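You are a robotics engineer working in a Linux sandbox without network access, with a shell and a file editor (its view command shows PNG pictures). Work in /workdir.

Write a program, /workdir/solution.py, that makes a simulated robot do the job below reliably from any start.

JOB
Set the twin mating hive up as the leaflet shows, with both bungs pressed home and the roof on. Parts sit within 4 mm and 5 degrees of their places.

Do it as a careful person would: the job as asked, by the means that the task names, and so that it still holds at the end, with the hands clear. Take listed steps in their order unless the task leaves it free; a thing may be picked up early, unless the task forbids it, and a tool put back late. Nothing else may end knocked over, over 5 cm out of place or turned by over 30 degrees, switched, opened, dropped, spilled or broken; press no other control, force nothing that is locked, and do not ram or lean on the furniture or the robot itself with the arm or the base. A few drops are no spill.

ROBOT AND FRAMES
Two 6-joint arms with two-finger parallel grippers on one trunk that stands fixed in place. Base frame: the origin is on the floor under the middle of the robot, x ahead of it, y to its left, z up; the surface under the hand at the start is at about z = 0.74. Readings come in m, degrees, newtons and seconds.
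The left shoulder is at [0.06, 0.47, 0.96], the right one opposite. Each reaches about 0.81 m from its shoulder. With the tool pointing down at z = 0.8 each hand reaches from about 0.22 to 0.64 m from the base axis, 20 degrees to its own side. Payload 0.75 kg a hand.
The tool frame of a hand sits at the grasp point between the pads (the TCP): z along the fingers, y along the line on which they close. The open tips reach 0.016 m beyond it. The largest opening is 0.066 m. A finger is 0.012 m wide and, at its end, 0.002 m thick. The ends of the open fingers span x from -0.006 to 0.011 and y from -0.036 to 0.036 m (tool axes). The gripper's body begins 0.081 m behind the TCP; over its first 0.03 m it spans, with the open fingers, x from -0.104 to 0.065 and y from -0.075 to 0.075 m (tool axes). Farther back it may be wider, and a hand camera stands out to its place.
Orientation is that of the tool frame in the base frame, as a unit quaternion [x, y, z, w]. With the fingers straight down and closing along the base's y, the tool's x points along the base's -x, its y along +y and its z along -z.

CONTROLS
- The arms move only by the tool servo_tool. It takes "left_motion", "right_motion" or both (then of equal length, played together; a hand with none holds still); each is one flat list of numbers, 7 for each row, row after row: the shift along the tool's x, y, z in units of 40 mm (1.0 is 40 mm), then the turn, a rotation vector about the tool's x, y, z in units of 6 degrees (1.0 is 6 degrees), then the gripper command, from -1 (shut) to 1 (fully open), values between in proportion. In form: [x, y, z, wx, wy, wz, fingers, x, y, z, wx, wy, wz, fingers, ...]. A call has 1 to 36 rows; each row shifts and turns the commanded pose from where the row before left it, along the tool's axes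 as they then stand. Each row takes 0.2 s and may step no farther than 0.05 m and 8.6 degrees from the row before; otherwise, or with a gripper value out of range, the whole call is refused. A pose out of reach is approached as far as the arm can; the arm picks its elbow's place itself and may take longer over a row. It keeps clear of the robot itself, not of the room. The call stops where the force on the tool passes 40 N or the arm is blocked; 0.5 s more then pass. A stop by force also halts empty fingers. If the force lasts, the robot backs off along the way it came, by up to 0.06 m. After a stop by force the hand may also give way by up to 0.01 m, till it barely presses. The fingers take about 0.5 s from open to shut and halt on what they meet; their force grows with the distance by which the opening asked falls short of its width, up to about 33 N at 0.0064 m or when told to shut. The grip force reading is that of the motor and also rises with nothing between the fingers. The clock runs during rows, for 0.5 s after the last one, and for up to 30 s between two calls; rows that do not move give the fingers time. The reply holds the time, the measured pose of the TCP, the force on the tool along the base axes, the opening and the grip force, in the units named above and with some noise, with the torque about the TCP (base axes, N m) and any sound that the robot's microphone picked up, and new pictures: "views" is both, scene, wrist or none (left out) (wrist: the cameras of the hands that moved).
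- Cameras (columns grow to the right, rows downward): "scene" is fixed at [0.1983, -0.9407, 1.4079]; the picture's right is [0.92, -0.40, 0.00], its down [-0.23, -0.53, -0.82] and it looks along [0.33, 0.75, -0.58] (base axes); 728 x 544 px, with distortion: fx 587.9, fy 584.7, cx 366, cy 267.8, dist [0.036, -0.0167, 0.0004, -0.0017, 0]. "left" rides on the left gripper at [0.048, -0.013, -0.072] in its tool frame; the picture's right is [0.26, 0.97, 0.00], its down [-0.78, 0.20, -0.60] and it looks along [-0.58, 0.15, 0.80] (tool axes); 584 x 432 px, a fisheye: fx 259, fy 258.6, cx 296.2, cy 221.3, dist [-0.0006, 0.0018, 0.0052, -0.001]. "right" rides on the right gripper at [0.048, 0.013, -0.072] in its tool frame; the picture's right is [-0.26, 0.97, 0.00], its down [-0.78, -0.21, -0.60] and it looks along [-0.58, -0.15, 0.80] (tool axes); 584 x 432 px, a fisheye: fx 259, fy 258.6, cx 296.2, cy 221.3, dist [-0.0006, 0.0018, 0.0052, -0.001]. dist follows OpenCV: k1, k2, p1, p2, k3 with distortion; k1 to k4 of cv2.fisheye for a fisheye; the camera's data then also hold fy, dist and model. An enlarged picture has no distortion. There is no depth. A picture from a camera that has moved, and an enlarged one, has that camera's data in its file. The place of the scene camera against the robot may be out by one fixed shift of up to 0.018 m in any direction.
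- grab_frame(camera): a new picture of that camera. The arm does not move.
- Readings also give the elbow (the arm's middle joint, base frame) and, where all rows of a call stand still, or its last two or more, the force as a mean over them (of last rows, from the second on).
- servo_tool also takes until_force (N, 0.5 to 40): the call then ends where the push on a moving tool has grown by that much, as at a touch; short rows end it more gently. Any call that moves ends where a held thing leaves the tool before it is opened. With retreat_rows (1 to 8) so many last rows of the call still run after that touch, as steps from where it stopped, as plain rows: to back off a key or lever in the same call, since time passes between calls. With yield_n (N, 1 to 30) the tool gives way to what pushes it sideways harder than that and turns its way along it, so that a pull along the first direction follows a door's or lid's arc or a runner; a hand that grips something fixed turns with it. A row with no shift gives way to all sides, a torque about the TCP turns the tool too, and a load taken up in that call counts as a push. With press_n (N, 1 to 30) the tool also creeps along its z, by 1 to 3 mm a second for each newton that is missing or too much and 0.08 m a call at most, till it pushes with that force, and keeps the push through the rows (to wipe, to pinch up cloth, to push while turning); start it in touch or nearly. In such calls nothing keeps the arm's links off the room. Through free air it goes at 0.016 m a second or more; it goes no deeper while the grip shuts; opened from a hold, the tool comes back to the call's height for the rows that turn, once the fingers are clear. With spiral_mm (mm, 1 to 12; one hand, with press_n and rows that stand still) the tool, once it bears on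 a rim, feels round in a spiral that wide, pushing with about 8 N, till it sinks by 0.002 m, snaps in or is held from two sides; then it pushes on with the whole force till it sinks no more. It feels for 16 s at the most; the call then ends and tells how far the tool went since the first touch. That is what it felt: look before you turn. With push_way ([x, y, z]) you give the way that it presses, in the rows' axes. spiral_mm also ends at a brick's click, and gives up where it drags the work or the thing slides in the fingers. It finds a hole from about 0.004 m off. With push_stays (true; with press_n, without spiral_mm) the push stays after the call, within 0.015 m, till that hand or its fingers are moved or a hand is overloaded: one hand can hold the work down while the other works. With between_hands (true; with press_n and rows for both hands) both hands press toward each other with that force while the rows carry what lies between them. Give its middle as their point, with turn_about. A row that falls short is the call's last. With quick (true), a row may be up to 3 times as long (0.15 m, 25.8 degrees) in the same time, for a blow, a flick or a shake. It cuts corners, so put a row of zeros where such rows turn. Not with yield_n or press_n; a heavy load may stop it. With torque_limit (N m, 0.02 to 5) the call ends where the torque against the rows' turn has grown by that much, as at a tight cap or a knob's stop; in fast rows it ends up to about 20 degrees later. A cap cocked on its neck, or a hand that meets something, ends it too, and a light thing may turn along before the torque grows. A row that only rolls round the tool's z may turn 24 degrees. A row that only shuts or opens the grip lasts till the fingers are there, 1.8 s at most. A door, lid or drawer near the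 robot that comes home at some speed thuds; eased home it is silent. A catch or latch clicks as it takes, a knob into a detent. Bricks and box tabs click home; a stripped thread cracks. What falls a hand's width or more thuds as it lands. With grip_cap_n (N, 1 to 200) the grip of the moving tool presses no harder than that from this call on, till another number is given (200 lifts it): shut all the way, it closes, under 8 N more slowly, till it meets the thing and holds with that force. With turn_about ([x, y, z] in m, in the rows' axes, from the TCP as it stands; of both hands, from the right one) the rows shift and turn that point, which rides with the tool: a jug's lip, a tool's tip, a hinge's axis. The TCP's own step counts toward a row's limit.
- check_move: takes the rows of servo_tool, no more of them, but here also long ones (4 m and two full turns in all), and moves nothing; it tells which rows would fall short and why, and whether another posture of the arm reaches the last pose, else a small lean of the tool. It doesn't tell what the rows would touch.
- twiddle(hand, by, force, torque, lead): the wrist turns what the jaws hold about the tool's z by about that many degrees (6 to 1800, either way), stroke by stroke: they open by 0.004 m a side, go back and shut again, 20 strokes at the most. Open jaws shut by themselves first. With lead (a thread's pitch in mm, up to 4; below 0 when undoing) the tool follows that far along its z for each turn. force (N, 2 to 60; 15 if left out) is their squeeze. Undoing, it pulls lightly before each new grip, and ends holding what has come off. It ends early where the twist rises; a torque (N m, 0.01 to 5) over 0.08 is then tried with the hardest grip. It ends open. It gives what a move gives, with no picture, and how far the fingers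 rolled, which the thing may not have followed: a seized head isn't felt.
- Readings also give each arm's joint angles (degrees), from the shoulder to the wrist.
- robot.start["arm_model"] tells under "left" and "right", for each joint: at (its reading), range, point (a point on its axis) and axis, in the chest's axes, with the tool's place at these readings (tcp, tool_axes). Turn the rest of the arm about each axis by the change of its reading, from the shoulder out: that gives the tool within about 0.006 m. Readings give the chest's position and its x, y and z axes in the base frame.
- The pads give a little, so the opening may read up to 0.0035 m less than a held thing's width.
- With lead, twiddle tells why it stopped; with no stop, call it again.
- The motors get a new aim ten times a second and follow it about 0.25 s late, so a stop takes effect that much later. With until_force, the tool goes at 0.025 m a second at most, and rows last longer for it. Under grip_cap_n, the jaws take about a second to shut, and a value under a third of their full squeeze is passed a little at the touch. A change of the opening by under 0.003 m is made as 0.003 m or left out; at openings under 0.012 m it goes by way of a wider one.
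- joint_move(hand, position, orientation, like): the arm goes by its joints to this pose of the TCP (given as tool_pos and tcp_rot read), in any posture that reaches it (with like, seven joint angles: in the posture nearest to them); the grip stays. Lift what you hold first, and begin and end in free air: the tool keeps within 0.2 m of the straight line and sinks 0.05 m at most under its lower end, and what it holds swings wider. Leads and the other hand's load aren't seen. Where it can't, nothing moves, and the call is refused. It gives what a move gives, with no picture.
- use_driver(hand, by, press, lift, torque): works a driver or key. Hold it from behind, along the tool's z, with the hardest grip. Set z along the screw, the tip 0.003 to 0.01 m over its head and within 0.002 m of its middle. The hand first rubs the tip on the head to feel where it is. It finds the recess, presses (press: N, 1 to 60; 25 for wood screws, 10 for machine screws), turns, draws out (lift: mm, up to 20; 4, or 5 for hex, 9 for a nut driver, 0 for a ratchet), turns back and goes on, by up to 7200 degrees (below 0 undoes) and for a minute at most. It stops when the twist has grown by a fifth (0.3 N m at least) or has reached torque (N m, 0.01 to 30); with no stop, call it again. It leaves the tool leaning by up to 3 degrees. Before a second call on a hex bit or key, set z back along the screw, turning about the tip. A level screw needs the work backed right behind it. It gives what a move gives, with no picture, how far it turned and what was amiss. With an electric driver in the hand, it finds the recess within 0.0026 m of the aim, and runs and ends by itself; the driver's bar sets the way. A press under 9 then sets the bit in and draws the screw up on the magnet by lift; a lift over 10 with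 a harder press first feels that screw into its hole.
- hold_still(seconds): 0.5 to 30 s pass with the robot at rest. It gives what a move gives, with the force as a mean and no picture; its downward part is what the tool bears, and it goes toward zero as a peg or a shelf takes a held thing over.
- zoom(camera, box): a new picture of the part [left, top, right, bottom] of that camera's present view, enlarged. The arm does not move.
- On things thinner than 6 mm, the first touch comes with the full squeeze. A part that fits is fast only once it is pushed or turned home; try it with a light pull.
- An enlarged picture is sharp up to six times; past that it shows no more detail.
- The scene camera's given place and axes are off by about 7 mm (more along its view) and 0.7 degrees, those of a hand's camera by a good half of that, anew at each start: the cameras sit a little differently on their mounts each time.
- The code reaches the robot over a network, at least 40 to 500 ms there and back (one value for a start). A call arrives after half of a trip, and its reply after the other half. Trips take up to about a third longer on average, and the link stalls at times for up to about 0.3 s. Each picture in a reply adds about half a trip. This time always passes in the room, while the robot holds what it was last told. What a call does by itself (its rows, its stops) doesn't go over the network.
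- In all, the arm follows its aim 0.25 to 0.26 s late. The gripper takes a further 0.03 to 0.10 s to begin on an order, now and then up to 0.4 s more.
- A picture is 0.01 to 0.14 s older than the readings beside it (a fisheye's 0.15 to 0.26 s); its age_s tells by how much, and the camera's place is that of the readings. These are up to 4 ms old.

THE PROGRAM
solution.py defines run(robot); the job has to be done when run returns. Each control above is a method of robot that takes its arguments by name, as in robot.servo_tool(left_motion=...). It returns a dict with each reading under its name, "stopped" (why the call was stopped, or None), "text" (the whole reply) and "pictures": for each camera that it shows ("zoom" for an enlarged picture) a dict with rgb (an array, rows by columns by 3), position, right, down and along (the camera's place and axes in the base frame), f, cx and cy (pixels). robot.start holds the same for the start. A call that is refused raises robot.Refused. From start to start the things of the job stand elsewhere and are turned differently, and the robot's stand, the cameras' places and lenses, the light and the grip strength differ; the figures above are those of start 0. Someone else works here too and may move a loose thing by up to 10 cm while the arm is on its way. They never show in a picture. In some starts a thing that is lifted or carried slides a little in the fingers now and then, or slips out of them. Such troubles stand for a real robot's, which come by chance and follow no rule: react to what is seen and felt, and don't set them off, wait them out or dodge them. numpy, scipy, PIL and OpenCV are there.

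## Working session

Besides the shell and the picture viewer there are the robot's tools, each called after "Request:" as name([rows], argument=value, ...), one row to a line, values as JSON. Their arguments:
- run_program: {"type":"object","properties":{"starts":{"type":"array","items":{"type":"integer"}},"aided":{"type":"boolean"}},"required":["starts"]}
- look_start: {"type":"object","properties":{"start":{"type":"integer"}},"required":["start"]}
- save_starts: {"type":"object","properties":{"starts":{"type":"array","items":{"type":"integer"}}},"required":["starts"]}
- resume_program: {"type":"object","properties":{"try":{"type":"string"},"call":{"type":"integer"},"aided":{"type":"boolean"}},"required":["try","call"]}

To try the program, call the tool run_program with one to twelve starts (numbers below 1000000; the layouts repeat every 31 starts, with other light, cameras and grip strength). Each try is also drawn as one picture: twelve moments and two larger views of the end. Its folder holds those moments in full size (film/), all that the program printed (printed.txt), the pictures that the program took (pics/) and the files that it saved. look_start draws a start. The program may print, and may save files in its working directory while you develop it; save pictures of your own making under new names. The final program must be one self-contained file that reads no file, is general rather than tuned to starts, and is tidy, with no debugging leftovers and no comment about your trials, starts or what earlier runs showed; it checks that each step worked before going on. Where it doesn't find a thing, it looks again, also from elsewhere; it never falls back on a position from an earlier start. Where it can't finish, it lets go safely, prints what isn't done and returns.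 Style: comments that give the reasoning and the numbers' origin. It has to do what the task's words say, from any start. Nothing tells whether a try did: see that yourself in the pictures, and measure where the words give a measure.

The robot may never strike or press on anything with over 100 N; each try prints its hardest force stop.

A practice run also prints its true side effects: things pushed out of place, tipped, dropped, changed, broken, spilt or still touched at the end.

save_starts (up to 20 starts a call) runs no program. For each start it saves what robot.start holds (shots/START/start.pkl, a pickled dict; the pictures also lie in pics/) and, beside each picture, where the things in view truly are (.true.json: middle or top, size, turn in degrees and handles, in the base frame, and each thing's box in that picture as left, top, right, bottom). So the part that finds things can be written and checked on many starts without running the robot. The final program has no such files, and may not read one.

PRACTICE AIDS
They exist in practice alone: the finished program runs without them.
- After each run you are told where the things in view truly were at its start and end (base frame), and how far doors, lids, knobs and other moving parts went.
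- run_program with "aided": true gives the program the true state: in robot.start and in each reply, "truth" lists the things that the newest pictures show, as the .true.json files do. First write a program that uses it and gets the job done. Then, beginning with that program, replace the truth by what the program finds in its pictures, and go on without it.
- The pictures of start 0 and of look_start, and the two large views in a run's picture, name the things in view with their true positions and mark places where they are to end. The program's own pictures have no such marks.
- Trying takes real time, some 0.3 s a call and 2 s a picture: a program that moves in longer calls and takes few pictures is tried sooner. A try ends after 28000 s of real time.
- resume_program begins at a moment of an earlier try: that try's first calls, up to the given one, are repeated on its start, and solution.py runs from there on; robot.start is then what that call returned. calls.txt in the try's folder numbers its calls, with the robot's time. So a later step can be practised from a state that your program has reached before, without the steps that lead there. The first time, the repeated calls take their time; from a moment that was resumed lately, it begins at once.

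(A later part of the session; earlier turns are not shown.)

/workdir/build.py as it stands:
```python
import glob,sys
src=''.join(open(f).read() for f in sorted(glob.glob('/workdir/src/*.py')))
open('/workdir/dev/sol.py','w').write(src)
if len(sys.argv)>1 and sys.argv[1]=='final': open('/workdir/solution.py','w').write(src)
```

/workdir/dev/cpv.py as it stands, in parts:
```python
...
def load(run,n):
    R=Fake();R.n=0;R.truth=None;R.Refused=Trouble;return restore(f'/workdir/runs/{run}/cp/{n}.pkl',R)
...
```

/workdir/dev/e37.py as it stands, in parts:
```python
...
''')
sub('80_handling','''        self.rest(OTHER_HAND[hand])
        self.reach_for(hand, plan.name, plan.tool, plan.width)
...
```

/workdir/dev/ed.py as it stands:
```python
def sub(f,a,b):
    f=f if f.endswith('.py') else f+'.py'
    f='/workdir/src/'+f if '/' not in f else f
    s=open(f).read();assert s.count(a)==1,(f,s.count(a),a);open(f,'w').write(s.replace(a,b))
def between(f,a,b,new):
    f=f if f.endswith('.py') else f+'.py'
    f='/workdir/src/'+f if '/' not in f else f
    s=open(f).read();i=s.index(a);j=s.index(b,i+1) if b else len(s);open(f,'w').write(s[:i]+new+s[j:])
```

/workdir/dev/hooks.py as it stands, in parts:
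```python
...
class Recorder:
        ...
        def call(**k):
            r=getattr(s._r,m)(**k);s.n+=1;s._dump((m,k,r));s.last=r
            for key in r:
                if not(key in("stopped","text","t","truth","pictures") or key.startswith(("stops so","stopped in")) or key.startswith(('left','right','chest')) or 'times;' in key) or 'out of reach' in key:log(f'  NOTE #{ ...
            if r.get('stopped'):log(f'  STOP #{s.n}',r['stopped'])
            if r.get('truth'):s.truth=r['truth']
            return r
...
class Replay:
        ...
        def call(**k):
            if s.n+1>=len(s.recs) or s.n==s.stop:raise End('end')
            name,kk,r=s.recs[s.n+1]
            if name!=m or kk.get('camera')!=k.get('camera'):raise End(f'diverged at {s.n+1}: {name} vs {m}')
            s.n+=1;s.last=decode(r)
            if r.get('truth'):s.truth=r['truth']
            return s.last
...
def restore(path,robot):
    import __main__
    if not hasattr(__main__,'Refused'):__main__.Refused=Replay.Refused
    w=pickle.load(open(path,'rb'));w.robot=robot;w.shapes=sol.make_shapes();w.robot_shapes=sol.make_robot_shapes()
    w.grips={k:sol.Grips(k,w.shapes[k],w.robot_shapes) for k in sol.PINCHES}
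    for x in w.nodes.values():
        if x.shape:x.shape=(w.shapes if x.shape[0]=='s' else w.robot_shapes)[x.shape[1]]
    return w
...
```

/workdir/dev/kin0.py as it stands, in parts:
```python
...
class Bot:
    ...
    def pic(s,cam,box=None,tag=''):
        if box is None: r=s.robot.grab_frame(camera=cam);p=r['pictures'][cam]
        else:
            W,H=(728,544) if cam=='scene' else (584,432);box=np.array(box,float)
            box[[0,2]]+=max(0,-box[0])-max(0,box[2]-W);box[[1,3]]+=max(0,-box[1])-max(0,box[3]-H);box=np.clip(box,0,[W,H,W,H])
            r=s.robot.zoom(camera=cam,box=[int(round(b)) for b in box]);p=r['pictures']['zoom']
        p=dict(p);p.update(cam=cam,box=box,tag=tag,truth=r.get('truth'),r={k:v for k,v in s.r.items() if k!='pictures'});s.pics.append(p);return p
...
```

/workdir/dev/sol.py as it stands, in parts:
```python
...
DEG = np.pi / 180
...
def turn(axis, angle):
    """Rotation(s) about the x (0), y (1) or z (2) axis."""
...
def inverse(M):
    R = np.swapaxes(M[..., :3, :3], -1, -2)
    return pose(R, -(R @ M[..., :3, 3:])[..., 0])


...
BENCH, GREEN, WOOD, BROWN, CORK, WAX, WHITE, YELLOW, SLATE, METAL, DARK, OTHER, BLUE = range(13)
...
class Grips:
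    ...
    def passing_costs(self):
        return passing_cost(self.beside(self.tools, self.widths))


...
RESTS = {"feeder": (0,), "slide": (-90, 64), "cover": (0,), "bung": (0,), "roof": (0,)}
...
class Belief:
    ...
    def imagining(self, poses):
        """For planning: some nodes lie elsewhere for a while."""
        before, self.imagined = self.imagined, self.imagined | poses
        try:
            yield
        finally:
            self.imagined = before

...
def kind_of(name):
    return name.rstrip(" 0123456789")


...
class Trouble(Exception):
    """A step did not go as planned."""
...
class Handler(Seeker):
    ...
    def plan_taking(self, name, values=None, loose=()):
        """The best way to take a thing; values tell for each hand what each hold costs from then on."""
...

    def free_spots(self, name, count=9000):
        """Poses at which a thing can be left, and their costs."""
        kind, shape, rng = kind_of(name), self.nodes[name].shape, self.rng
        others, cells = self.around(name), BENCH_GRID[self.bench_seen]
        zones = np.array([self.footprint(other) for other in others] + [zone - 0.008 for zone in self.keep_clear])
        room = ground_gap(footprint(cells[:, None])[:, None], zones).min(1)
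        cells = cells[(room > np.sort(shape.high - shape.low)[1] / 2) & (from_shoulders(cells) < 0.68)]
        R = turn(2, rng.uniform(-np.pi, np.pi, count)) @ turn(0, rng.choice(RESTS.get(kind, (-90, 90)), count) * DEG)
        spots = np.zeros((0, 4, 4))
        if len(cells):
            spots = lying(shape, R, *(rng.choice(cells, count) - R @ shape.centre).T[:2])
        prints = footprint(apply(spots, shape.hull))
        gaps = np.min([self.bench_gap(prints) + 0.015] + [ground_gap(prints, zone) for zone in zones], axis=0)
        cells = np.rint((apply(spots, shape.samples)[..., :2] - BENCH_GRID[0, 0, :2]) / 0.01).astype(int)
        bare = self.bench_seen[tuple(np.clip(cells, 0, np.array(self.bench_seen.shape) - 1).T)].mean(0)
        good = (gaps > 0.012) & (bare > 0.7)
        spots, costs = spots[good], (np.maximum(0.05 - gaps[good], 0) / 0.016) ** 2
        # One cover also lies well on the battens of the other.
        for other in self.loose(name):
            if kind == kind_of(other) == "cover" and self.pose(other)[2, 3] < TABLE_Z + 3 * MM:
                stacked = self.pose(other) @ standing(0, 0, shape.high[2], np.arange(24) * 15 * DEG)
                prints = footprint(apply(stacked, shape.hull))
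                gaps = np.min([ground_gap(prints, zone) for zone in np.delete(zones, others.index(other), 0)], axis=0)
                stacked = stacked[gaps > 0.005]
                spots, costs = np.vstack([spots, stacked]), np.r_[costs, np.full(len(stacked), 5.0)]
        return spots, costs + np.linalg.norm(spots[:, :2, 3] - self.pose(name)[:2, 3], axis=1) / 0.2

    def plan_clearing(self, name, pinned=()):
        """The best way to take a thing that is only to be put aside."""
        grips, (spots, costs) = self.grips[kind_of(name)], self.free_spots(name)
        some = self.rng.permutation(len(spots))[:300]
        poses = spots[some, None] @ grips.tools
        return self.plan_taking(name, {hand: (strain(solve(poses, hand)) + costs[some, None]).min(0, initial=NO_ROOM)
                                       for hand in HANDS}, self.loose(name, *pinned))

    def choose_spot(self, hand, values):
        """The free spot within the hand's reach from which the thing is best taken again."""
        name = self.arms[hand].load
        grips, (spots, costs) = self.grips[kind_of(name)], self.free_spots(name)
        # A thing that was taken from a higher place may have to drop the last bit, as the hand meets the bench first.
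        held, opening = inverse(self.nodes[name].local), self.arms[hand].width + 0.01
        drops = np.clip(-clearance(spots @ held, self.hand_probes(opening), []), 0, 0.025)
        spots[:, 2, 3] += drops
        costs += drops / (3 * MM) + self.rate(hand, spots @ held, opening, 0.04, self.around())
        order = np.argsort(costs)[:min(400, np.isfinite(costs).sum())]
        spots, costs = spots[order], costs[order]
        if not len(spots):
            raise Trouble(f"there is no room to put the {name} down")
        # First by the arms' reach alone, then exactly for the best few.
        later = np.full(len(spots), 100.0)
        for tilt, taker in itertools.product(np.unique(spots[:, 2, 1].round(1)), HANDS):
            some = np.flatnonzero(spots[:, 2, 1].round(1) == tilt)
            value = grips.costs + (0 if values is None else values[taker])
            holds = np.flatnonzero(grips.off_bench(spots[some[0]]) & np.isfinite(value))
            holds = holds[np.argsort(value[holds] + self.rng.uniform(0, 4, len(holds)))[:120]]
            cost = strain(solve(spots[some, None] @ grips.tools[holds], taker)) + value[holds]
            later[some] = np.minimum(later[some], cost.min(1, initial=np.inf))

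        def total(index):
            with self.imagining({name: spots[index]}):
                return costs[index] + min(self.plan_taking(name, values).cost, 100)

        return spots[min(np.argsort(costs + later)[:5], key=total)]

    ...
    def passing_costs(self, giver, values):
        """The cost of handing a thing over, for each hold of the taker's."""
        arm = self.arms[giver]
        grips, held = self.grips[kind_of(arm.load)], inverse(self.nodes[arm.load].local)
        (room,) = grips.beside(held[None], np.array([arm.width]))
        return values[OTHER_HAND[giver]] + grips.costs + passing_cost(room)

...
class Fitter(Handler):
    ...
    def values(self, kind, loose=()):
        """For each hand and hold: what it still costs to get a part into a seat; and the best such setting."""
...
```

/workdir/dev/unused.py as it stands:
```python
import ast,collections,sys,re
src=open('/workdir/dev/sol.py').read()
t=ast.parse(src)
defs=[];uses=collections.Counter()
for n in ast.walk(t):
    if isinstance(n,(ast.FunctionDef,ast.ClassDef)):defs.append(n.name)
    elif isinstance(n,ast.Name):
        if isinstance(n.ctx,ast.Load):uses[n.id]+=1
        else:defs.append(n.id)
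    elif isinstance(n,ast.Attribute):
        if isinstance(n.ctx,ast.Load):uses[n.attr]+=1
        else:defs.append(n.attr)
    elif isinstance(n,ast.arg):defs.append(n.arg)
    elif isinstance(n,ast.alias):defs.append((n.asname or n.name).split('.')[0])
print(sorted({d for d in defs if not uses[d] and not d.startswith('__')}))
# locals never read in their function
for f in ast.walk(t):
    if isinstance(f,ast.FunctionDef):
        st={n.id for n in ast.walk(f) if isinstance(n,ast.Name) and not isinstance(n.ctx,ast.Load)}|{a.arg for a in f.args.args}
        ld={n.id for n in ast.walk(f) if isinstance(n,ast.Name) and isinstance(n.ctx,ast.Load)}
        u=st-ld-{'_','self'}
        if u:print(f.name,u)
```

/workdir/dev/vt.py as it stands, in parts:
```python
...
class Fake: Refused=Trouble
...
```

```bash
cd /workdir/dev && python - <<'E'
from ed import *
sub('80_handling','''    def free_spots(self, name, count=9000):
        """Poses at which a thing can be left, and their costs."""
        kind, shape, rng = kind_of(name), self.nodes[name].shape, self.rng
''','''    def free_spots(self, name, on_end=False, count=9000):
        """Poses at which a thing can be left, as it lies best or else on either end, and their costs."""
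        kind, shape, rng = kind_of(name), self.nodes[name].shape, self.rng
        tilts = (0, 180) if on_end else RESTS.get(kind, (-90, 90))
''')
sub('80_handling','turn(0, rng.choice(RESTS.get(kind, (-90, 90)), count) * DEG)','turn(0, rng.choice(tilts, count) * DEG)')
sub('80_handling','''    def choose_spot(self, hand, values):''','''    def choose_spot(self, hand, values, on_end=False):''')
sub('80_handling','''        grips, (spots, costs) = self.grips[kind_of(name)], self.free_spots(name)
        # A thing that was''','''        grips, (spots, costs) = self.grips[kind_of(name)], self.free_spots(name, on_end)
        # A thing that was''')
sub('80_handling','''        if not len(spots):
            raise Trouble(f"there is no room to put the {name} down")
''','''        if not len(spots):
            if on_end:
                raise Trouble(f"there is no room to put the {name} down")
            return self.choose_spot(hand, values, on_end=True)
''')
E
cd .. && python build.py && cd dev && cat > t_spot.py <<'E'
from vt import *
import hooks
for run,n,hand in (('040_start2',270,'right'),('040_start8',465,'left')):
    s=hooks.restore(f'/workdir/runs/{run}/cp/{n}.pkl',Fake())
    name=s.arms[hand].load;kind=kind_of(name);values=s.values(kind)[0]
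    print(name,'passing',s.passing_costs(hand,values).min(), 'held',inverse(s.nodes[name].local)[:3].round(3).tolist())
    M=s.choose_spot(hand,values);print(M[:3].round(3).tolist())
    with s.imagining({name:M}):
        p=s.plan_taking(name,values);print(p.cost,p.hand,p.tool[:3].round(3).tolist())
E
python t_spot.py 2>&1 | tail -12 | cut -c1-250
```

```text
bung 2 passing inf held [[-0.442, -0.866, -0.233, 0.005], [0.746, -0.499, 0.44, -0.01], [-0.498, 0.02, 0.867, 0.002]]
[[-0.852, 0.524, 0.0, 0.37], [0.524, 0.852, 0.0, 0.04], [0.0, 0.0, -1.0, 0.759]]
12.64545672139251 left [[-0.701, -0.707, -0.092, 0.004], [0.701, -0.707, 0.092, -0.004], [-0.131, 0.0, 0.991, 0.002]]
frame 4 passing 13.697802862926721 held [[0.865, -0.001, 0.501, -0.01], [0.004, -1.0, -0.008, 0.0], [0.501, 0.009, -0.865, 0.095]]
[[0.321, 0.947, 0.0, 0.55], [-0.947, 0.321, 0.0, 0.05], [0.0, 0.0, 1.0, 0.74]]
1.6984285378299369 left [[0.793, 0.0, 0.609, -0.011], [0.0, -1.0, 0.0, 0.0], [0.609, 0.0, -0.793, 0.093]]
```

```bash
cd /workdir/dev && python - <<'E'
from ed import *
sub('80_handling','''        """Poses at which a thing can be left, as it lies best or else on either end, and their costs."""
''','''        """Poses at which a thing can be left, and their costs."""
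''')
sub('80_handling','''        tilts = (0, 180) if on_end else RESTS.get(kind, (-90, 90))
''','''        # Some holds allow only to leave a thing on end: a bung on its cap, or a frame on its foot.
        tilts = (180 * (kind == "bung"),) if on_end else RESTS.get(kind, (-90, 90))
''')
E
cd .. && python build.py && cd dev && python t_spot.py 2>&1 | tail -6 | cut -c1-120; python unused.py; cd ..; python build.py final; awk 'length>120' solution.py | wc -l; wc -l solution.py; grep -n "open(\|pickle\|log(" solution.py | head; cp -r src bak/src_041; cp solution.py bak/final_041.py; python -c "import solution"; head -30 solution.py
```

```text
bung 2 passing inf held [[-0.442, -0.866, -0.233, 0.005], [0.746, -0.499, 0.44, -0.01], [-0.498, 0.02, 0.867, 0.002]]
[[-0.935, -0.354, -0.0, 0.4], [-0.354, 0.935, 0.0, 0.05], [0.0, 0.0, -1.0, 0.759]]
12.646146915298981 left [[-0.991, -0.0, -0.131, 0.006], [0.0, -1.0, 0.0, -0.0], [-0.131, 0.0, 0.991, 0.002]]
frame 4 passing 13.697802862926721 held [[0.865, -0.001, 0.501, -0.01], [0.004, -1.0, -0.008, 0.0], [0.501, 0.009, -0.86
[[-0.127, 0.992, 0.0, 0.24], [-0.992, -0.127, 0.0, -0.12], [0.0, 0.0, 1.0, 0.74]]
1.0850503697296932 right [[0.924, 0.0, 0.383, -0.009], [0.0, -1.0, 0.0, 0.0], [0.383, 0.0, -0.924, 0.096]]
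['_', 'run']
1
3083 solution.py
716:NO_EDGE = np.log(0.1)       # one edge point in ten fails to show even where the pose is right
742:    return np.log(rgb + 1) @ TINT_AXES.T
850:        odds[rows, columns] = np.minimum(np.log(0.1 + density(change - 0.7 * expected, sigma) / (clutter + 0.05)), 3)
1316:            match.merit = match.score + np.log(match.count) / 2 + 2 * match.filled + match.credible + change - strikes
"""Sets up the twin mating hive as its leaflet shows.

The parts go in in the leaflet's order: divider, feeders, frames, queen guard slides, inner covers,
bungs (pressed until they snap) and roof.  Every thing is found by matching a model of its edges to
the pictures; each part is lined up under the hand's camera, lowered by feel and then looked at in
its seat.  If the arms cannot reach all seats, the hive is first drawn to where they can.

Each class adds one layer to the one before it: Belief, World, Looker, Mover, Seeker, Handler,
Fitter, Siter and Builder.  Lengths are in metres and angles in radians unless MM or DEG is named.
"""

import collections
import contextlib
import functools
import itertools

import cv2
import numpy as np
from scipy.sparse import csr_matrix
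from scipy.sparse.csgraph import dijkstra
from scipy.spatial import ConvexHull
from scipy.spatial.distance import cdist
from scipy.spatial.transform import Rotation


# ---------------------------------------------------------------------------------------------
# Rigid motions.  A pose is a 4 x 4 matrix; a small motion is (shift, rotation vector).
# ---------------------------------------------------------------------------------------------

MM = 0.001
```

```bash
cd /workdir && awk 'length>120 {print FILENAME": "FNR": "$0}' src/*.py
```

```text
src/62_search.py: 10:                 "feeder": (WHITE,), "slide": (YELLOW,), "bung": (CORK,), "frame": (WAX, YELLOW), "full rack": (WOOD, WAX),
```

```bash
cd /workdir && sed -n 5,14p src/62_search.py
```

```text
# thing explains them, and the best few are put to the test of the edges.
# ---------------------------------------------------------------------------------------------

# The labels that a kind's pixels mostly get, and those that they may get, lit or in shade.
MAIN_COLOURS = {"hive": (GREEN,), "roof": (SLATE,), "leaflet": (WHITE,), "flask": (BLUE,), "cover": (WOOD,),
                "feeder": (WHITE,), "slide": (YELLOW,), "bung": (CORK,), "frame": (WAX, YELLOW), "full rack": (WOOD, WAX),
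                **dict.fromkeys(("divider", "standing divider", "rack", "divider stand", "slide stand"), (BROWN, CORK))}
MORE_COLOURS = {"hive": (WOOD, BROWN), "roof": (GREEN, WOOD, BROWN, CORK, WHITE), "leaflet": (SLATE, GREEN, WOOD, DARK),
                "flask": (DARK,), "cover": (BROWN, CORK), "feeder": (SLATE, DARK), "slide": (WAX,), "bung": (BROWN,),
                "frame": (WOOD, BROWN, CORK), "full rack": (BROWN, CORK, YELLOW)}
```

```bash
cd /workdir/dev && python - <<'E'
from ed import *
sub('62_search','''"frame": (WAX, YELLOW), "full rack": (WOOD, WAX),
''','''"frame": (WAX, YELLOW),
                "full rack": (WOOD, WAX),
''')
E
cd ..; python build.py final; awk 'length>120' solution.py | wc -l; rm -rf bak/src_041; cp -r src bak/src_041; cp solution.py bak/final_041.py; python -c "import solution"
```

```text
0
```

Request:
run_program(starts=[1033,1034,1035,1036,1037,1038])

```text
start 1033: the program ran to its end; ended at 2334 s after 883 calls; force stops 0; side effects: mh guard1 on the floor; picture: runs/041_start1033/film.png
truly, at the start (base frame, m): twin mating hive middle [0.555, 0.061, 0.797], turned -91.0 degrees; divider middle [0.405, 0.402, 0.8], turned 0.0 degrees; mini frame middle [0.58, 0.407, 0.799], turned 0.0 degrees; mini frame middle [0.58, 0.359, 0.799], turned 0.0 degrees; mini frame middle [0.58, 0.311, 0.799], turned 0.0 degrees; mini frame middle [0.58, 0.263, 0.799], turned 0.0 degrees; mini feeder middle [0.359, 0.268, 0.78], turned 2.0 degrees; queen guard slide middle [0.291, -0.173, 0.744], turned 171.0 degrees; inner cover middle [0.368, 0.154, 0.752], turned 1.0 degrees; mini feeder middle [0.392, 0.346, 0.78], turned 5.0 degrees; queen guard slide middle [0.317, -0.248, 0.744], turned -162.0 degrees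; inner cover middle [0.384, -0.012, 0.752], turned -2.0 degrees; mating hive roof middle [0.583, -0.369, 0.775], turned 53.0 degrees; cork bung middle [0.699, 0.157, 0.749], turned 94.0 degrees; cork bung middle [0.583, -0.156, 0.749], turned -6.0 degrees
truly, at the end (base frame, m): twin mating hive middle [0.406, 0.062, 0.797], turned -91.0 degrees; divider middle [0.416, 0.062, 0.802], turned 179.0 degrees; mini frame middle [0.416, 0.086, 0.804], turned 180.0 degrees; mini frame middle [0.415, 0.038, 0.804], turned -1.0 degrees; mini frame middle [0.415, 0.003, 0.804], turned -1.0 degrees; mini frame middle [0.417, 0.121, 0.804], turned -1.0 degrees; mini feeder middle [0.416, 0.157, 0.809], turned 179.0 degrees; queen guard slide middle [0.291, -0.173, 0.744], turned 171.0 degrees; inner cover middle [0.37, 0.535, 0.752], turned -176.0 degrees; mini feeder middle [0.414, -0.033, 0.809], turned -1.0 degrees; queen guard slide middle [0.177, 0.11, 0.05], turned -167.0 degrees; inner cover middle [0.541, 0.555, 0.752], turned 1.0 degrees; mating hive roof middle [0.583, -0.369, 0.775], turned 53.0 degrees; cork bung middle [0.699, 0.157, 0.749], turned 94.0 degrees; cork bung middle [0.583, -0.156, 0.749], turned -6.0 degrees; brown honey box left front ear middle [0.381, -1.092, 0.741], turned to -0.0 degrees (shut 90.0, open 0.0)
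truly, parts that move: brown honey box left front ear turns from 90 (shut) to 0 (open) degrees: -0 at the start, -0 to -0 on the way, -0 at the end
Not done: the slide 2 is nowhere to be seen.  Still to be set: slide, cover, bung, roof.

start 1034: the program ran to its end; ended at 1559 s after 737 calls; force stops 0; side effects: none; picture: runs/041_start1034/film.png
truly, at the start (base frame, m): twin mating hive middle [0.565, 0.0, 0.797], turned -179.0 degrees; divider middle [0.355, 0.252, 0.8], turned 0.0 degrees; mini frame middle [0.53, 0.257, 0.799], turned 0.0 degrees; mini frame middle [0.53, 0.209, 0.799], turned 0.0 degrees; mini frame middle [0.53, 0.161, 0.799], turned 0.0 degrees; mini frame middle [0.53, 0.113, 0.799], turned 0.0 degrees; mini feeder middle [0.309, 0.163, 0.78], turned -129.0 degrees; queen guard slide middle [0.289, -0.305, 0.775], turned -90.0 degrees; inner cover middle [0.332, -0.008, 0.752], turned 0.0 degrees; mini feeder middle [0.572, 0.356, 0.78], turned 33.0 degrees; queen guard slide middle [0.464, -0.338, 0.744], turned -177.0 degrees; inner cover middle [0.34, -0.181, 0.752], turned 5.0 degrees; mating hive roof middle [0.576, -0.537, 0.775], turned 13.0 degrees; cork bung middle [0.496, -0.143, 0.749], turned 26.0 degrees; cork bung middle [0.365, -0.392, 0.749], turned -133.0 degrees
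truly, at the end (base frame, m): twin mating hive middle [0.407, -0.037, 0.797], turned 9.0 degrees; divider middle [0.406, -0.028, 0.802], turned 99.0 degrees; mini frame middle [0.429, -0.024, 0.804], turned -81.0 degrees; mini frame middle [0.348, -0.037, 0.804], turned -81.0 degrees; mini frame middle [0.464, -0.018, 0.804], turned -81.0 degrees; mini frame middle [0.381, -0.031, 0.804], turned -81.0 degrees; mini feeder middle [0.5, -0.012, 0.809], turned -81.0 degrees; queen guard slide middle [0.478, -0.102, 0.777], turned 9.0 degrees; inner cover middle [0.344, -0.037, 0.862], turned 9.0 degrees; mini feeder middle [0.311, -0.043, 0.809], turned -81.0 degrees; queen guard slide middle [0.359, -0.12, 0.777], turned 9.0 degrees; inner cover middle [0.467, -0.018, 0.862], turned 9.0 degrees; mating hive roof middle [0.406, -0.027, 0.875], turned 9.0 degrees; cork bung middle [0.344, -0.037, 0.865], turned 78.0 degrees; comb section middle [0.319, 0.922, 0.794], turned -89.0 degrees; comb section middle [0.401, 0.922, 0.794], turned -90.0 degrees

start 1035: the program ran to its end; ended at 1449 s after 654 calls; force stops 0; side effects: none; picture: runs/041_start1035/film.png
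truly, at the start (base frame, m): twin mating hive middle [0.507, -0.05, 0.797], turned -91.0 degrees; divider middle [0.355, 0.302, 0.8], turned 0.0 degrees; mini frame middle [0.53, 0.307, 0.799], turned 0.0 degrees; mini frame middle [0.53, 0.259, 0.799], turned 0.0 degrees; mini frame middle [0.53, 0.211, 0.799], turned 0.0 degrees; mini frame middle [0.53, 0.163, 0.799], turned 0.0 degrees; mini feeder middle [0.337, 0.175, 0.78], turned -173.0 degrees; queen guard slide middle [0.289, -0.255, 0.775], turned -90.0 degrees; inner cover middle [0.307, 0.05, 0.752], turned 6.0 degrees; mini feeder middle [0.321, 0.36, 0.78], turned -163.0 degrees; queen guard slide middle [0.42, -0.243, 0.744], turned 58.0 degrees; inner cover middle [0.328, -0.127, 0.752], turned 4.0 degrees; mating hive roof middle [0.43, -0.473, 0.775], turned 121.0 degrees; cork bung middle [0.536, -0.249, 0.749], turned -146.0 degrees; cork bung middle [0.61, -0.25, 0.749], turned -47.0 degrees
truly, at the end (base frame, m): twin mating hive middle [0.507, -0.048, 0.797], turned -90.0 degrees; divider middle [0.517, -0.049, 0.802], turned 0.0 degrees; mini frame middle [0.515, -0.108, 0.804], turned 180.0 degrees; mini frame middle [0.516, -0.073, 0.804], turned 180.0 degrees; mini frame middle [0.516, -0.024, 0.804], turned 0.0 degrees; mini frame middle [0.516, 0.011, 0.804], turned 0.0 degrees; mini feeder middle [0.518, 0.047, 0.809], turned 180.0 degrees; queen guard slide middle [0.432, -0.108, 0.777], turned -90.0 degrees; inner cover middle [0.517, -0.111, 0.862], turned -90.0 degrees; mini feeder middle [0.516, -0.144, 0.809], turned 179.0 degrees; queen guard slide middle [0.433, 0.012, 0.777], turned -90.0 degrees; inner cover middle [0.517, 0.014, 0.862], turned 90.0 degrees; mating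 hive roof middle [0.517, -0.048, 0.875], turned 90.0 degrees; comb section middle [0.319, 0.972, 0.794], turned -89.0 degrees; comb section middle [0.401, 0.972, 0.794], turned -90.0 degrees; comb section middle [0.483, 0.972, 0.794], turned -88.0 degrees

start 1036: the program ran to its end; ended at 1374 s after 650 calls; force stops 0; side effects: none; picture: runs/041_start1036/film.png
truly, at the start (base frame, m): twin mating hive middle [0.516, 0.002, 0.797], turned -89.0 degrees; divider middle [0.355, 0.352, 0.8], turned 0.0 degrees; mini frame middle [0.53, 0.357, 0.799], turned 0.0 degrees; mini frame middle [0.53, 0.309, 0.799], turned 0.0 degrees; mini frame middle [0.53, 0.261, 0.799], turned 0.0 degrees; mini frame middle [0.53, 0.213, 0.799], turned 0.0 degrees; mini feeder middle [0.335, 0.255, 0.78], turned -117.0 degrees; queen guard slide middle [0.27, -0.253, 0.752], turned -151.0 degrees; inner cover middle [0.339, 0.099, 0.752], turned 4.0 degrees; mini feeder middle [0.574, 0.434, 0.78], turned 30.0 degrees; queen guard slide middle [0.435, -0.2, 0.744], turned 82.0 degrees; inner cover middle [0.341, -0.084, 0.752], turned -12.0 degrees; mating hive roof middle [0.529, -0.409, 0.775], turned 40.0 degrees; cork bung middle [0.647, -0.211, 0.749], turned -137.0 degrees; cork bung middle [0.582, -0.197, 0.749], turned -154.0 degrees
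truly, at the end (base frame, m): twin mating hive middle [0.421, 0.002, 0.797], turned -157.0 degrees; divider middle [0.425, -0.008, 0.802], turned 113.0 degrees; mini frame middle [0.403, -0.016, 0.804], turned -67.0 degrees; mini frame middle [0.447, 0.004, 0.804], turned -67.0 degrees; mini frame middle [0.371, -0.03, 0.804], turned -67.0 degrees; mini frame middle [0.48, 0.016, 0.804], turned -67.0 degrees; mini feeder middle [0.513, 0.031, 0.809], turned 113.0 degrees; queen guard slide middle [0.337, 0.047, 0.777], turned -157.0 degrees; inner cover middle [0.484, 0.017, 0.862], turned -157.0 degrees; mini feeder middle [0.338, -0.045, 0.809], turned 113.0 degrees; queen guard slide middle [0.447, 0.095, 0.777], turned -157.0 degrees; inner cover middle [0.369, -0.031, 0.862], turned 23.0 degrees; mating hive roof middle [0.426, -0.006, 0.875], turned 23.0 degrees

start 1037: the program ran to its end; ended at 1385 s after 668 calls; force stops 0; side effects: none; picture: runs/041_start1037/film.png
truly, at the start (base frame, m): twin mating hive middle [0.559, 0.079, 0.797], turned -62.0 degrees; divider middle [0.355, 0.452, 0.8], turned 0.0 degrees; mini frame middle [0.53, 0.457, 0.799], turned 0.0 degrees; mini frame middle [0.53, 0.409, 0.799], turned 0.0 degrees; mini frame middle [0.53, 0.361, 0.799], turned 0.0 degrees; mini frame middle [0.53, 0.313, 0.799], turned 0.0 degrees; mini feeder middle [0.373, 0.354, 0.78], turned 12.0 degrees; queen guard slide middle [0.315, -0.19, 0.744], turned -109.0 degrees; inner cover middle [0.305, 0.192, 0.752], turned 0.0 degrees; mini feeder middle [0.346, 0.564, 0.78], turned -55.0 degrees; queen guard slide middle [0.349, -0.105, 0.775], turned -90.0 degrees; inner cover middle [0.327, 0.016, 0.752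], turned -6.0 degrees; mating hive roof middle [0.479, -0.321, 0.775], turned -1.0 degrees; cork bung middle [0.511, -0.169, 0.749], turned 116.0 degrees; cork bung middle [0.6, -0.165, 0.749], turned -139.0 degrees
truly, at the end (base frame, m): twin mating hive middle [0.397, 0.047, 0.797], turned -2.0 degrees; divider middle [0.397, 0.057, 0.802], turned 88.0 degrees; mini frame middle [0.337, 0.06, 0.804], turned 88.0 degrees; mini frame middle [0.42, 0.057, 0.804], turned 88.0 degrees; mini frame middle [0.373, 0.058, 0.804], turned 88.0 degrees; mini frame middle [0.456, 0.054, 0.804], turned -92.0 degrees; mini feeder middle [0.302, 0.06, 0.809], turned 88.0 degrees; queen guard slide middle [0.334, -0.025, 0.777], turned -2.0 degrees; inner cover middle [0.336, 0.058, 0.862], turned 178.0 degrees; mini feeder middle [0.493, 0.053, 0.809], turned 88.0 degrees; queen guard slide middle [0.454, -0.03, 0.777], turned -2.0 degrees; inner cover middle [0.459, 0.054, 0.862], turned -2.0 degrees; mating hive roof middle [0.397, 0.057, 0.875], turned -2.0 degrees; cork bung middle [0.336, 0.058, 0.865], turned 41.0 degrees; cut comb pack middle [0.43, -0.91, 0.75], turned -6.0 degrees

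start 1038: the program ran to its end; ended at 1505 s after 707 calls; force stops 0; side effects: none; picture: runs/041_start1038/film.png
truly, at the start (base frame, m): twin mating hive middle [0.63, -0.05, 0.797], turned 97.0 degrees; divider middle [0.405, 0.302, 0.8], turned 0.0 degrees; mini frame middle [0.58, 0.307, 0.799], turned 0.0 degrees; mini frame middle [0.58, 0.259, 0.799], turned 0.0 degrees; mini frame middle [0.58, 0.211, 0.799], turned 0.0 degrees; mini frame middle [0.58, 0.163, 0.799], turned 0.0 degrees; mini feeder middle [0.608, 0.452, 0.78], turned -103.0 degrees; queen guard slide middle [0.313, -0.271, 0.744], turned -168.0 degrees; inner cover middle [0.402, 0.042, 0.752], turned -29.0 degrees; mini feeder middle [0.543, 0.448, 0.78], turned -89.0 degrees; queen guard slide middle [0.43, -0.24, 0.757], turned 50.0 degrees; inner cover middle [0.398, -0.128, 0.752], turned 91.0 degrees; mating hive roof middle [0.593, -0.44, 0.775], turned 161.0 degrees; cork bung middle [0.526, -0.245, 0.749], turned -100.0 degrees; cork bung middle [0.599, -0.274, 0.749], turned -28.0 degrees
truly, at the end (base frame, m): twin mating hive middle [0.433, -0.01, 0.797], turned -123.0 degrees; divider middle [0.442, -0.016, 0.802], turned 147.0 degrees; mini frame middle [0.455, 0.005, 0.804], turned -33.0 degrees; mini frame middle [0.428, -0.036, 0.804], turned -34.0 degrees; mini frame middle [0.474, 0.034, 0.804], turned -34.0 degrees; mini frame middle [0.409, -0.065, 0.804], turned -33.0 degrees; mini feeder middle [0.495, 0.065, 0.809], turned 147.0 degrees; queen guard slide middle [0.404, 0.081, 0.777], turned -123.0 degrees; inner cover middle [0.407, -0.067, 0.862], turned -123.0 degrees; mini feeder middle [0.389, -0.095, 0.809], turned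 -33.0 degrees; queen guard slide middle [0.338, -0.019, 0.777], turned -123.0 degrees; inner cover middle [0.474, 0.036, 0.862], turned 57.0 degrees; mating hive roof middle [0.442, -0.015, 0.875], turned -123.0 degrees; cork bung middle [0.407, -0.067, 0.865], turned 180.0 degrees; comb section middle [0.369, 0.972, 0.794], turned -89.0 degrees; comb section middle [0.451, 0.972, 0.794], turned -90.0 degrees
```

```bash
cd /workdir; ls runs/041_start1033; cat runs/041_start1033/calls.txt | cut -c1-200 | sed -n 1,3p; grep -n -i "thud\|left the\|leaves\|stopp\|slip" runs/041_start1033/calls.txt | cut -c1-260 | head -20; cat dev/proof.py | head -40
```

```text
calls.txt
film
film.png
pics
printed.txt
solution.py
1 6.2 s servo_tool
2 14.2 s servo_tool
3 17.1 s servo_tool
"""proof.py RUN... : without logs: last hand pictures that show yellow (slides), and the last scene picture before the roof -> v/a.png"""
import sys,glob,json,cv2,numpy as np
rows=[]
for run in sys.argv[1:]:
    fs=sorted(glob.glob(f'/workdir/runs/{run}/pics/*_zoom.png'),key=lambda f:int(f.split('/')[-1].split('_')[0]))
    info=[]
    for f in fs:
        j=json.load(open(f[:-3]+'json'));im=cv2.imread(f);hand=im.shape[0]==im.shape[1] or j['position'][2]<1.25
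        t=np.log(im.astype(np.float32)+1);y=((t[...,1]+t[...,2])/2-t[...,0]>.55)&(t[...,2]-t[...,1]<.35)&(im[...,2]>50)
        info.append((f,hand,y,j))
    # a check = a hand picture followed by an enlarged scene picture and then a wide scene picture
    wide=lambda i:not info[i][1] and info[i][3]['f']<900
    checks=[i for i in range(len(info)-3) if info[i][1] and not info[i+1][1] and not wide(i+1) and not info[i+2][1] and (wide(i+2) or wide(i+3))]
    ims=[]
    for i in [i for i in checks if info[i][2].sum()>600][-int(__import__('os').environ.get('N',3)):]:
        f,_,y,j=info[i];im=cv2.imread(f);n,lab,st,cen=cv2.connectedComponentsWithStats(cv2.dilate(y.astype(np.uint8),np.ones((9,9))))
        c=cen[1+np.argmax(st[1:,4])];r=120;x,yy=np.clip(c,r,np.array(im.shape[1::-1])-r).astype(int)
        im=cv2.resize(im[yy-r:yy+r,x-r:x+r],(300,300),interpolation=cv2.INTER_CUBIC);cv2.putText(im,run[4:]+' '+f.split('/')[-1][:3],(4,14),0,.5,(255,255,255),1);ims.append(im)
    # the audit before the roof: the last enlarged scene picture that is followed by a wide one
    a=[i for i in range(len(info)-1) if not info[i][1] and not wide(i) and wide(i+1)][-1]
    im=cv2.imread(info[a][0]);ims.append(cv2.resize(im,(im.shape[1]*300//im.shape[0],300)))
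    rows.append(np.hstack(ims))
W=max(r.shape[1] for r in rows)
cv2.imwrite('/workdir/v/a.png',np.clip(np.vstack([np.pad(r,((0,0),(0,W-r.shape[1]),(0,0))) for r in rows])*1.2,0,255).astype(np.uint8))
```

View /workdir/runs/041_start1033/film.png

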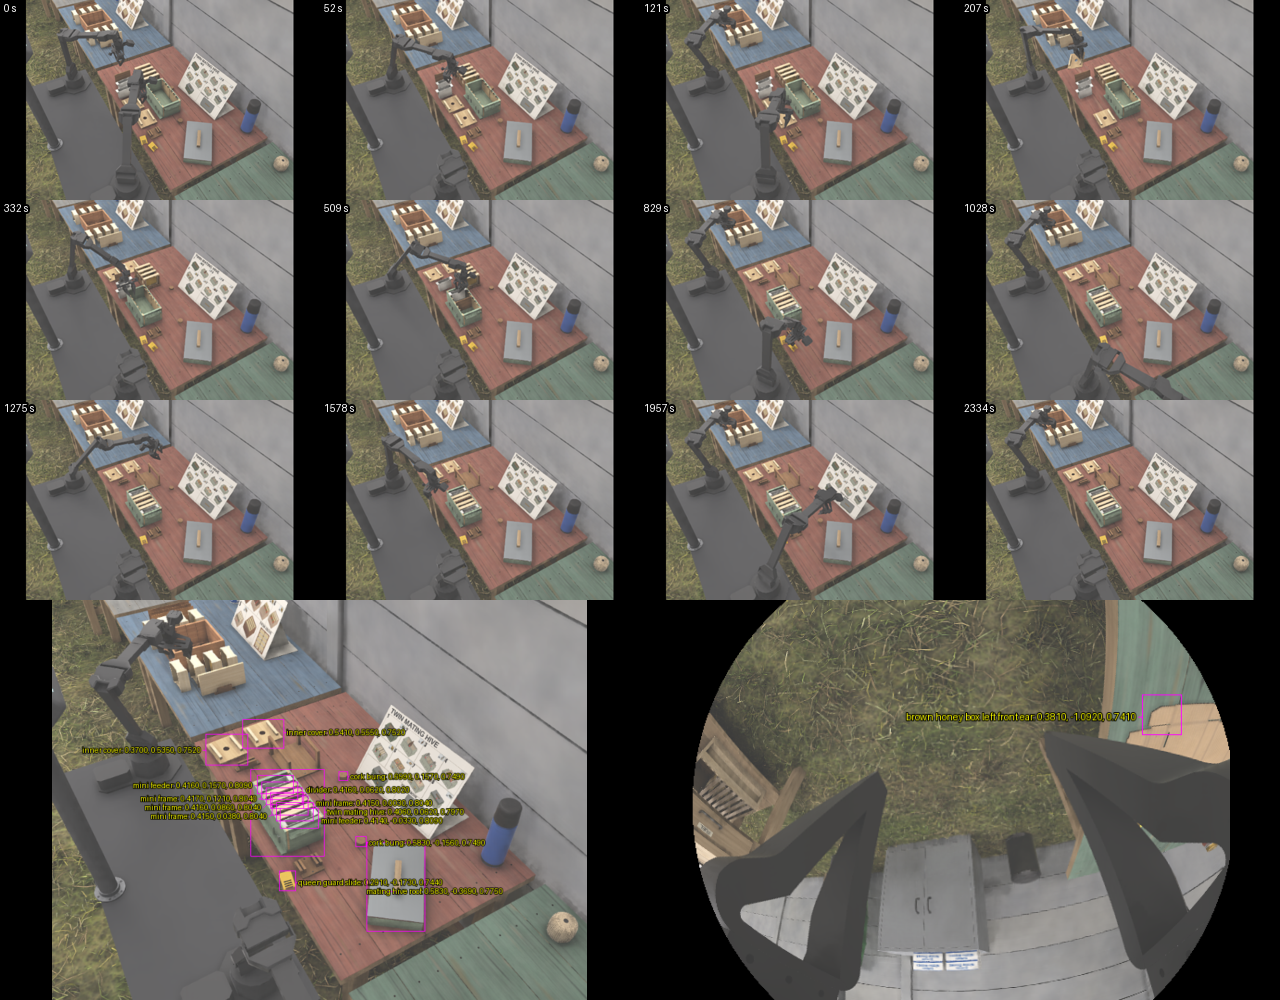

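```bash
cd /workdir/runs/041_start1033 && awk '$2>815 && $2<935' calls.txt | tr '\n' ';' | sed 's/ s / /g; s/servo_tool/S/g' | cut -c1-2000; echo; ls pics | grep png | awk -F_ '$1>0' | head -3; ls pics/*.png | wc -l; cat pics/$(ls pics | grep json | sed -n 200p) | cut -c1-600
```

```text
376 818.4 S;377 818.6 zoom;378 819.5 zoom;379 821.1 S;380 829.2 S;381 829.4 zoom;382 831.9 S;383 832.1 zoom;384 833.5 S;385 836.0 S;386 837.5 S;387 840.1 S;388 840.3 zoom;389 846.1 S;390 846.3 zoom;391 847.8 S;392 854.4 S;393 854.6 zoom;394 856.9 S;395 857.1 zoom;396 860.0 S;397 861.5 S;398 863.2 S;399 865.9 S;400 868.0 S;401 868.2 zoom;402 876.4 S;403 879.3 S;404 888.3 S;405 889.6 hold_still;406 891.1 S;407 893.6 S;408 895.7 S;409 903.5 S;410 903.7 zoom;411 904.1 zoom;412 904.5 zoom;413 905.4 zoom;414 908.1 zoom;415 919.1 S;416 922.0 S;417 923.5 S;418 923.7 zoom;419 924.2 zoom;420 933.8 S;

006_zoom.png
007_zoom.png
008_zoom.png
394
{"position": [0.5067, 0.0294, 1.0134], "right": [-0.7815, -0.2517, 0.5709], "down": [-0.2927, 0.956, 0.0209], "along": [-0.551, -0.1507, -0.8208], "f": 257.1, "cx": 291.1, "cy": 291.3, "age_s": 0.207}
```

```bash
cd /workdir/runs/041_start1033 && python - <<'E'
import cv2,numpy as np,json,glob
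ims=[]
for n in (383,388,390,393,395,401,410,411):
    f=f'pics/{n:03d}_zoom.png';im=cv2.imread(f);j=json.load(open(f[:-3]+'json'));print(n,im.shape,j['position'],j['along'],j['f'])
    im=cv2.resize(im,(480,480*im.shape[0]//im.shape[1]));im=np.pad(im,((0,max(0,480-im.shape[0])),(0,0),(0,0)))[:480]
    cv2.putText(im,str(n),(5,20),0,.7,(255,255,255),2);ims.append(im)
cv2.imwrite('/workdir/v/a.png',np.vstack([np.hstack(ims[:4]),np.hstack(ims[4:])]))
E
```

```text
[ WARN:0@0.012] global loadsave.cpp:275 findDecoder imread_('pics/383_zoom.png'): can't open/read file: check file path/integrity
Traceback (most recent call last):
  File "<stdin>", line 4, in <module>
FileNotFoundError: [Errno 2] No such file or directory: 'pics/383_zoom.json'
```

View /workdir/v/a.png

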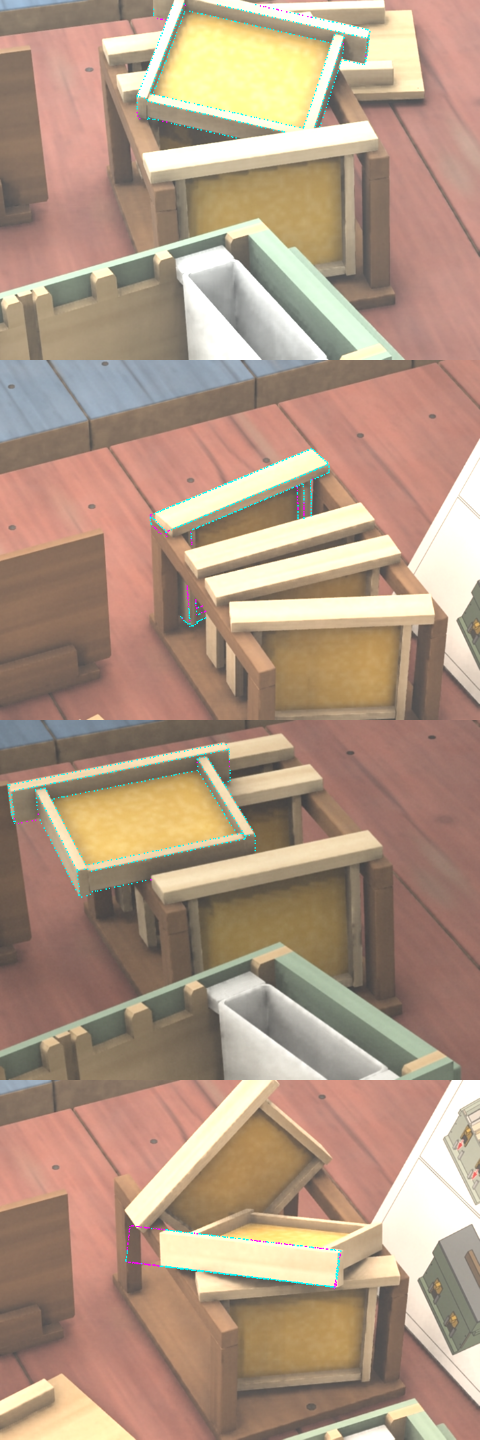

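```bash
cd /workdir/runs/041_start1033 && ls pics | grep png | awk -F_ '$1>375 && $1<425' | tr '\n' ' '; python - <<'E'
import cv2,numpy as np,json,glob
ims=[]
fs=[f for f in sorted(glob.glob('pics/*.png')) if 383<=int(f[5:8])<=416][:8]
for f in fs:
    im=cv2.imread(f);j=json.load(open(f[:-3]+'json'));print(f,im.shape,j['position'],j['along'],j['f'])
    im=cv2.resize(im,(480,480*im.shape[0]//im.shape[1]));im=np.pad(im,((0,max(0,480-im.shape[0])),(0,0),(0,0)))[:480]
    cv2.putText(im,f[5:8],(5,20),0,.7,(255,255,255),2);ims.append(im)
cv2.imwrite('/workdir/v/a.png',np.vstack([np.hstack(ims[:4]),np.hstack(ims[4:])]))
E
```

```text
376_zoom.png 378_zoom.png 379_zoom.png 384_zoom.png 385_zoom.png 389_zoom.png 390_zoom.png 393_zoom.png 394_zoom.png 397_zoom.png 399_zoom.png 404_zoom.png 406_zoom.png 409_zoom.png 410_zoom.png 413_zoom.png 417_zoom.png 418_zoom.png 422_zoom.png 423_zoom.png pics/384_zoom.png (584, 584, 3) [0.4599, 0.1022, 0.9406] [-0.5675, -0.189, -0.8014] 257.1
pics/385_zoom.png (543, 728, 3) [-0.0973, -1.1404, 2.1973] [0.3327, 0.6132, -0.7164] 4345.4
pics/389_zoom.png (584, 584, 3) [0.4592, 0.1012, 0.9849] [-0.5718, -0.1901, -0.7981] 257.1
pics/390_zoom.png (543, 728, 3) [-0.0973, -1.1404, 2.1973] [0.3327, 0.6132, -0.7164] 4376.9
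pics/393_zoom.png (543, 728, 3) [-0.0973, -1.1404, 2.1973] [0.3327, 0.6132, -0.7164] 730.3
pics/394_zoom.png (543, 728, 3) [-0.0973, -1.1404, 2.1973] [0.3327, 0.6132, -0.7164] 730.3
pics/397_zoom.png (584, 584, 3) [0.5211, 0.3432, 0.9765] [0.6553, 0.2005, -0.7283] 257.1
pics/399_zoom.png (584, 584, 3) [0.5232, 0.3426, 0.9414] [0.6607, 0.1976, -0.7242] 257.1
```

View /workdir/v/a.png

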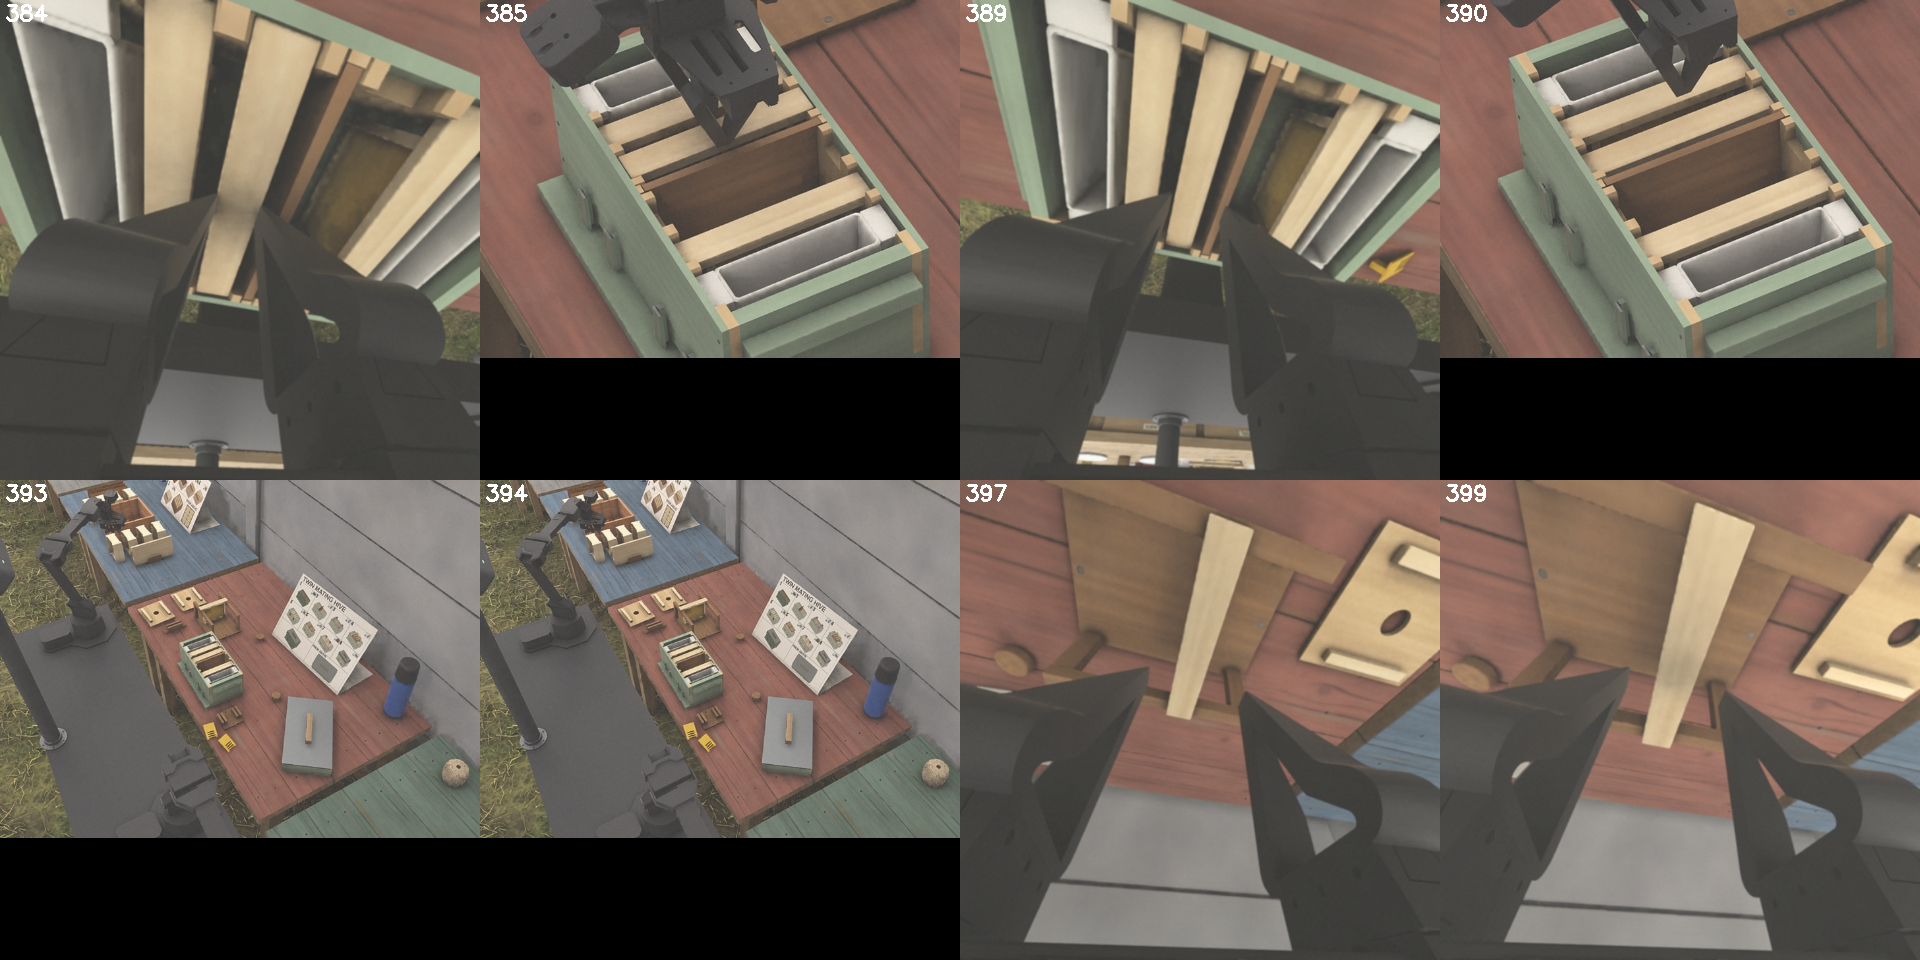

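```bash
cd /workdir && cat > dev/pics.py <<'E'
"""pics.py RUN call... : the pictures of these zoom calls (no logs needed) -> v/a.png"""
import sys,cv2,numpy as np,json,glob
run=sys.argv[1];calls=[l.split() for l in open(f'/workdir/runs/{run}/calls.txt')]
z=[int(c[0]) for c in calls if c[-1] in('zoom','grab_frame')]
fs=sorted(glob.glob(f'/workdir/runs/{run}/pics/*.png'),key=lambda f:int(f.split('/')[-1].split('_')[0]));assert len(z)==len(fs),(len(z),len(fs))
ims=[];S=int(__import__('os').environ.get('S',440))
for n in map(int,sys.argv[2:]):
    f=fs[z.index(n)];im=cv2.imread(f);j=json.load(open(f[:-3]+'json'));print(n,f[-13:],j['position'],j['along'],j['f'])
    im=cv2.resize(im,(S,S*im.shape[0]//im.shape[1]));im=np.pad(im,((0,max(0,S-im.shape[0])),(0,0),(0,0)))[:S]
    cv2.putText(im,str(n),(5,20),0,.7,(255,255,255),2);ims.append(im)
c=3 if len(ims)<=6 else 4
ims+=[ims[0]*0]*(-len(ims)%c)
cv2.imwrite('/workdir/v/a.png',np.vstack([np.hstack(ims[i:i+c]) for i in range(0,len(ims),c)]))
E
python dev/pics.py 041_start1033 383 388 390 393 395 401
```

```text
Traceback (most recent call last):
  File "/workdir/dev/pics.py", line 5, in <module>
    fs=sorted(glob.glob(f'/workdir/runs/{run}/pics/*.png'),key=lambda f:int(f.split('/')[-1].split('_')[0]));assert len(z)==len(fs),(len(z),len(fs))
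                                                                                                                    ^^^^^^^^^^^^^^^
AssertionError: (391, 394)
```

View /workdir/v/a.png

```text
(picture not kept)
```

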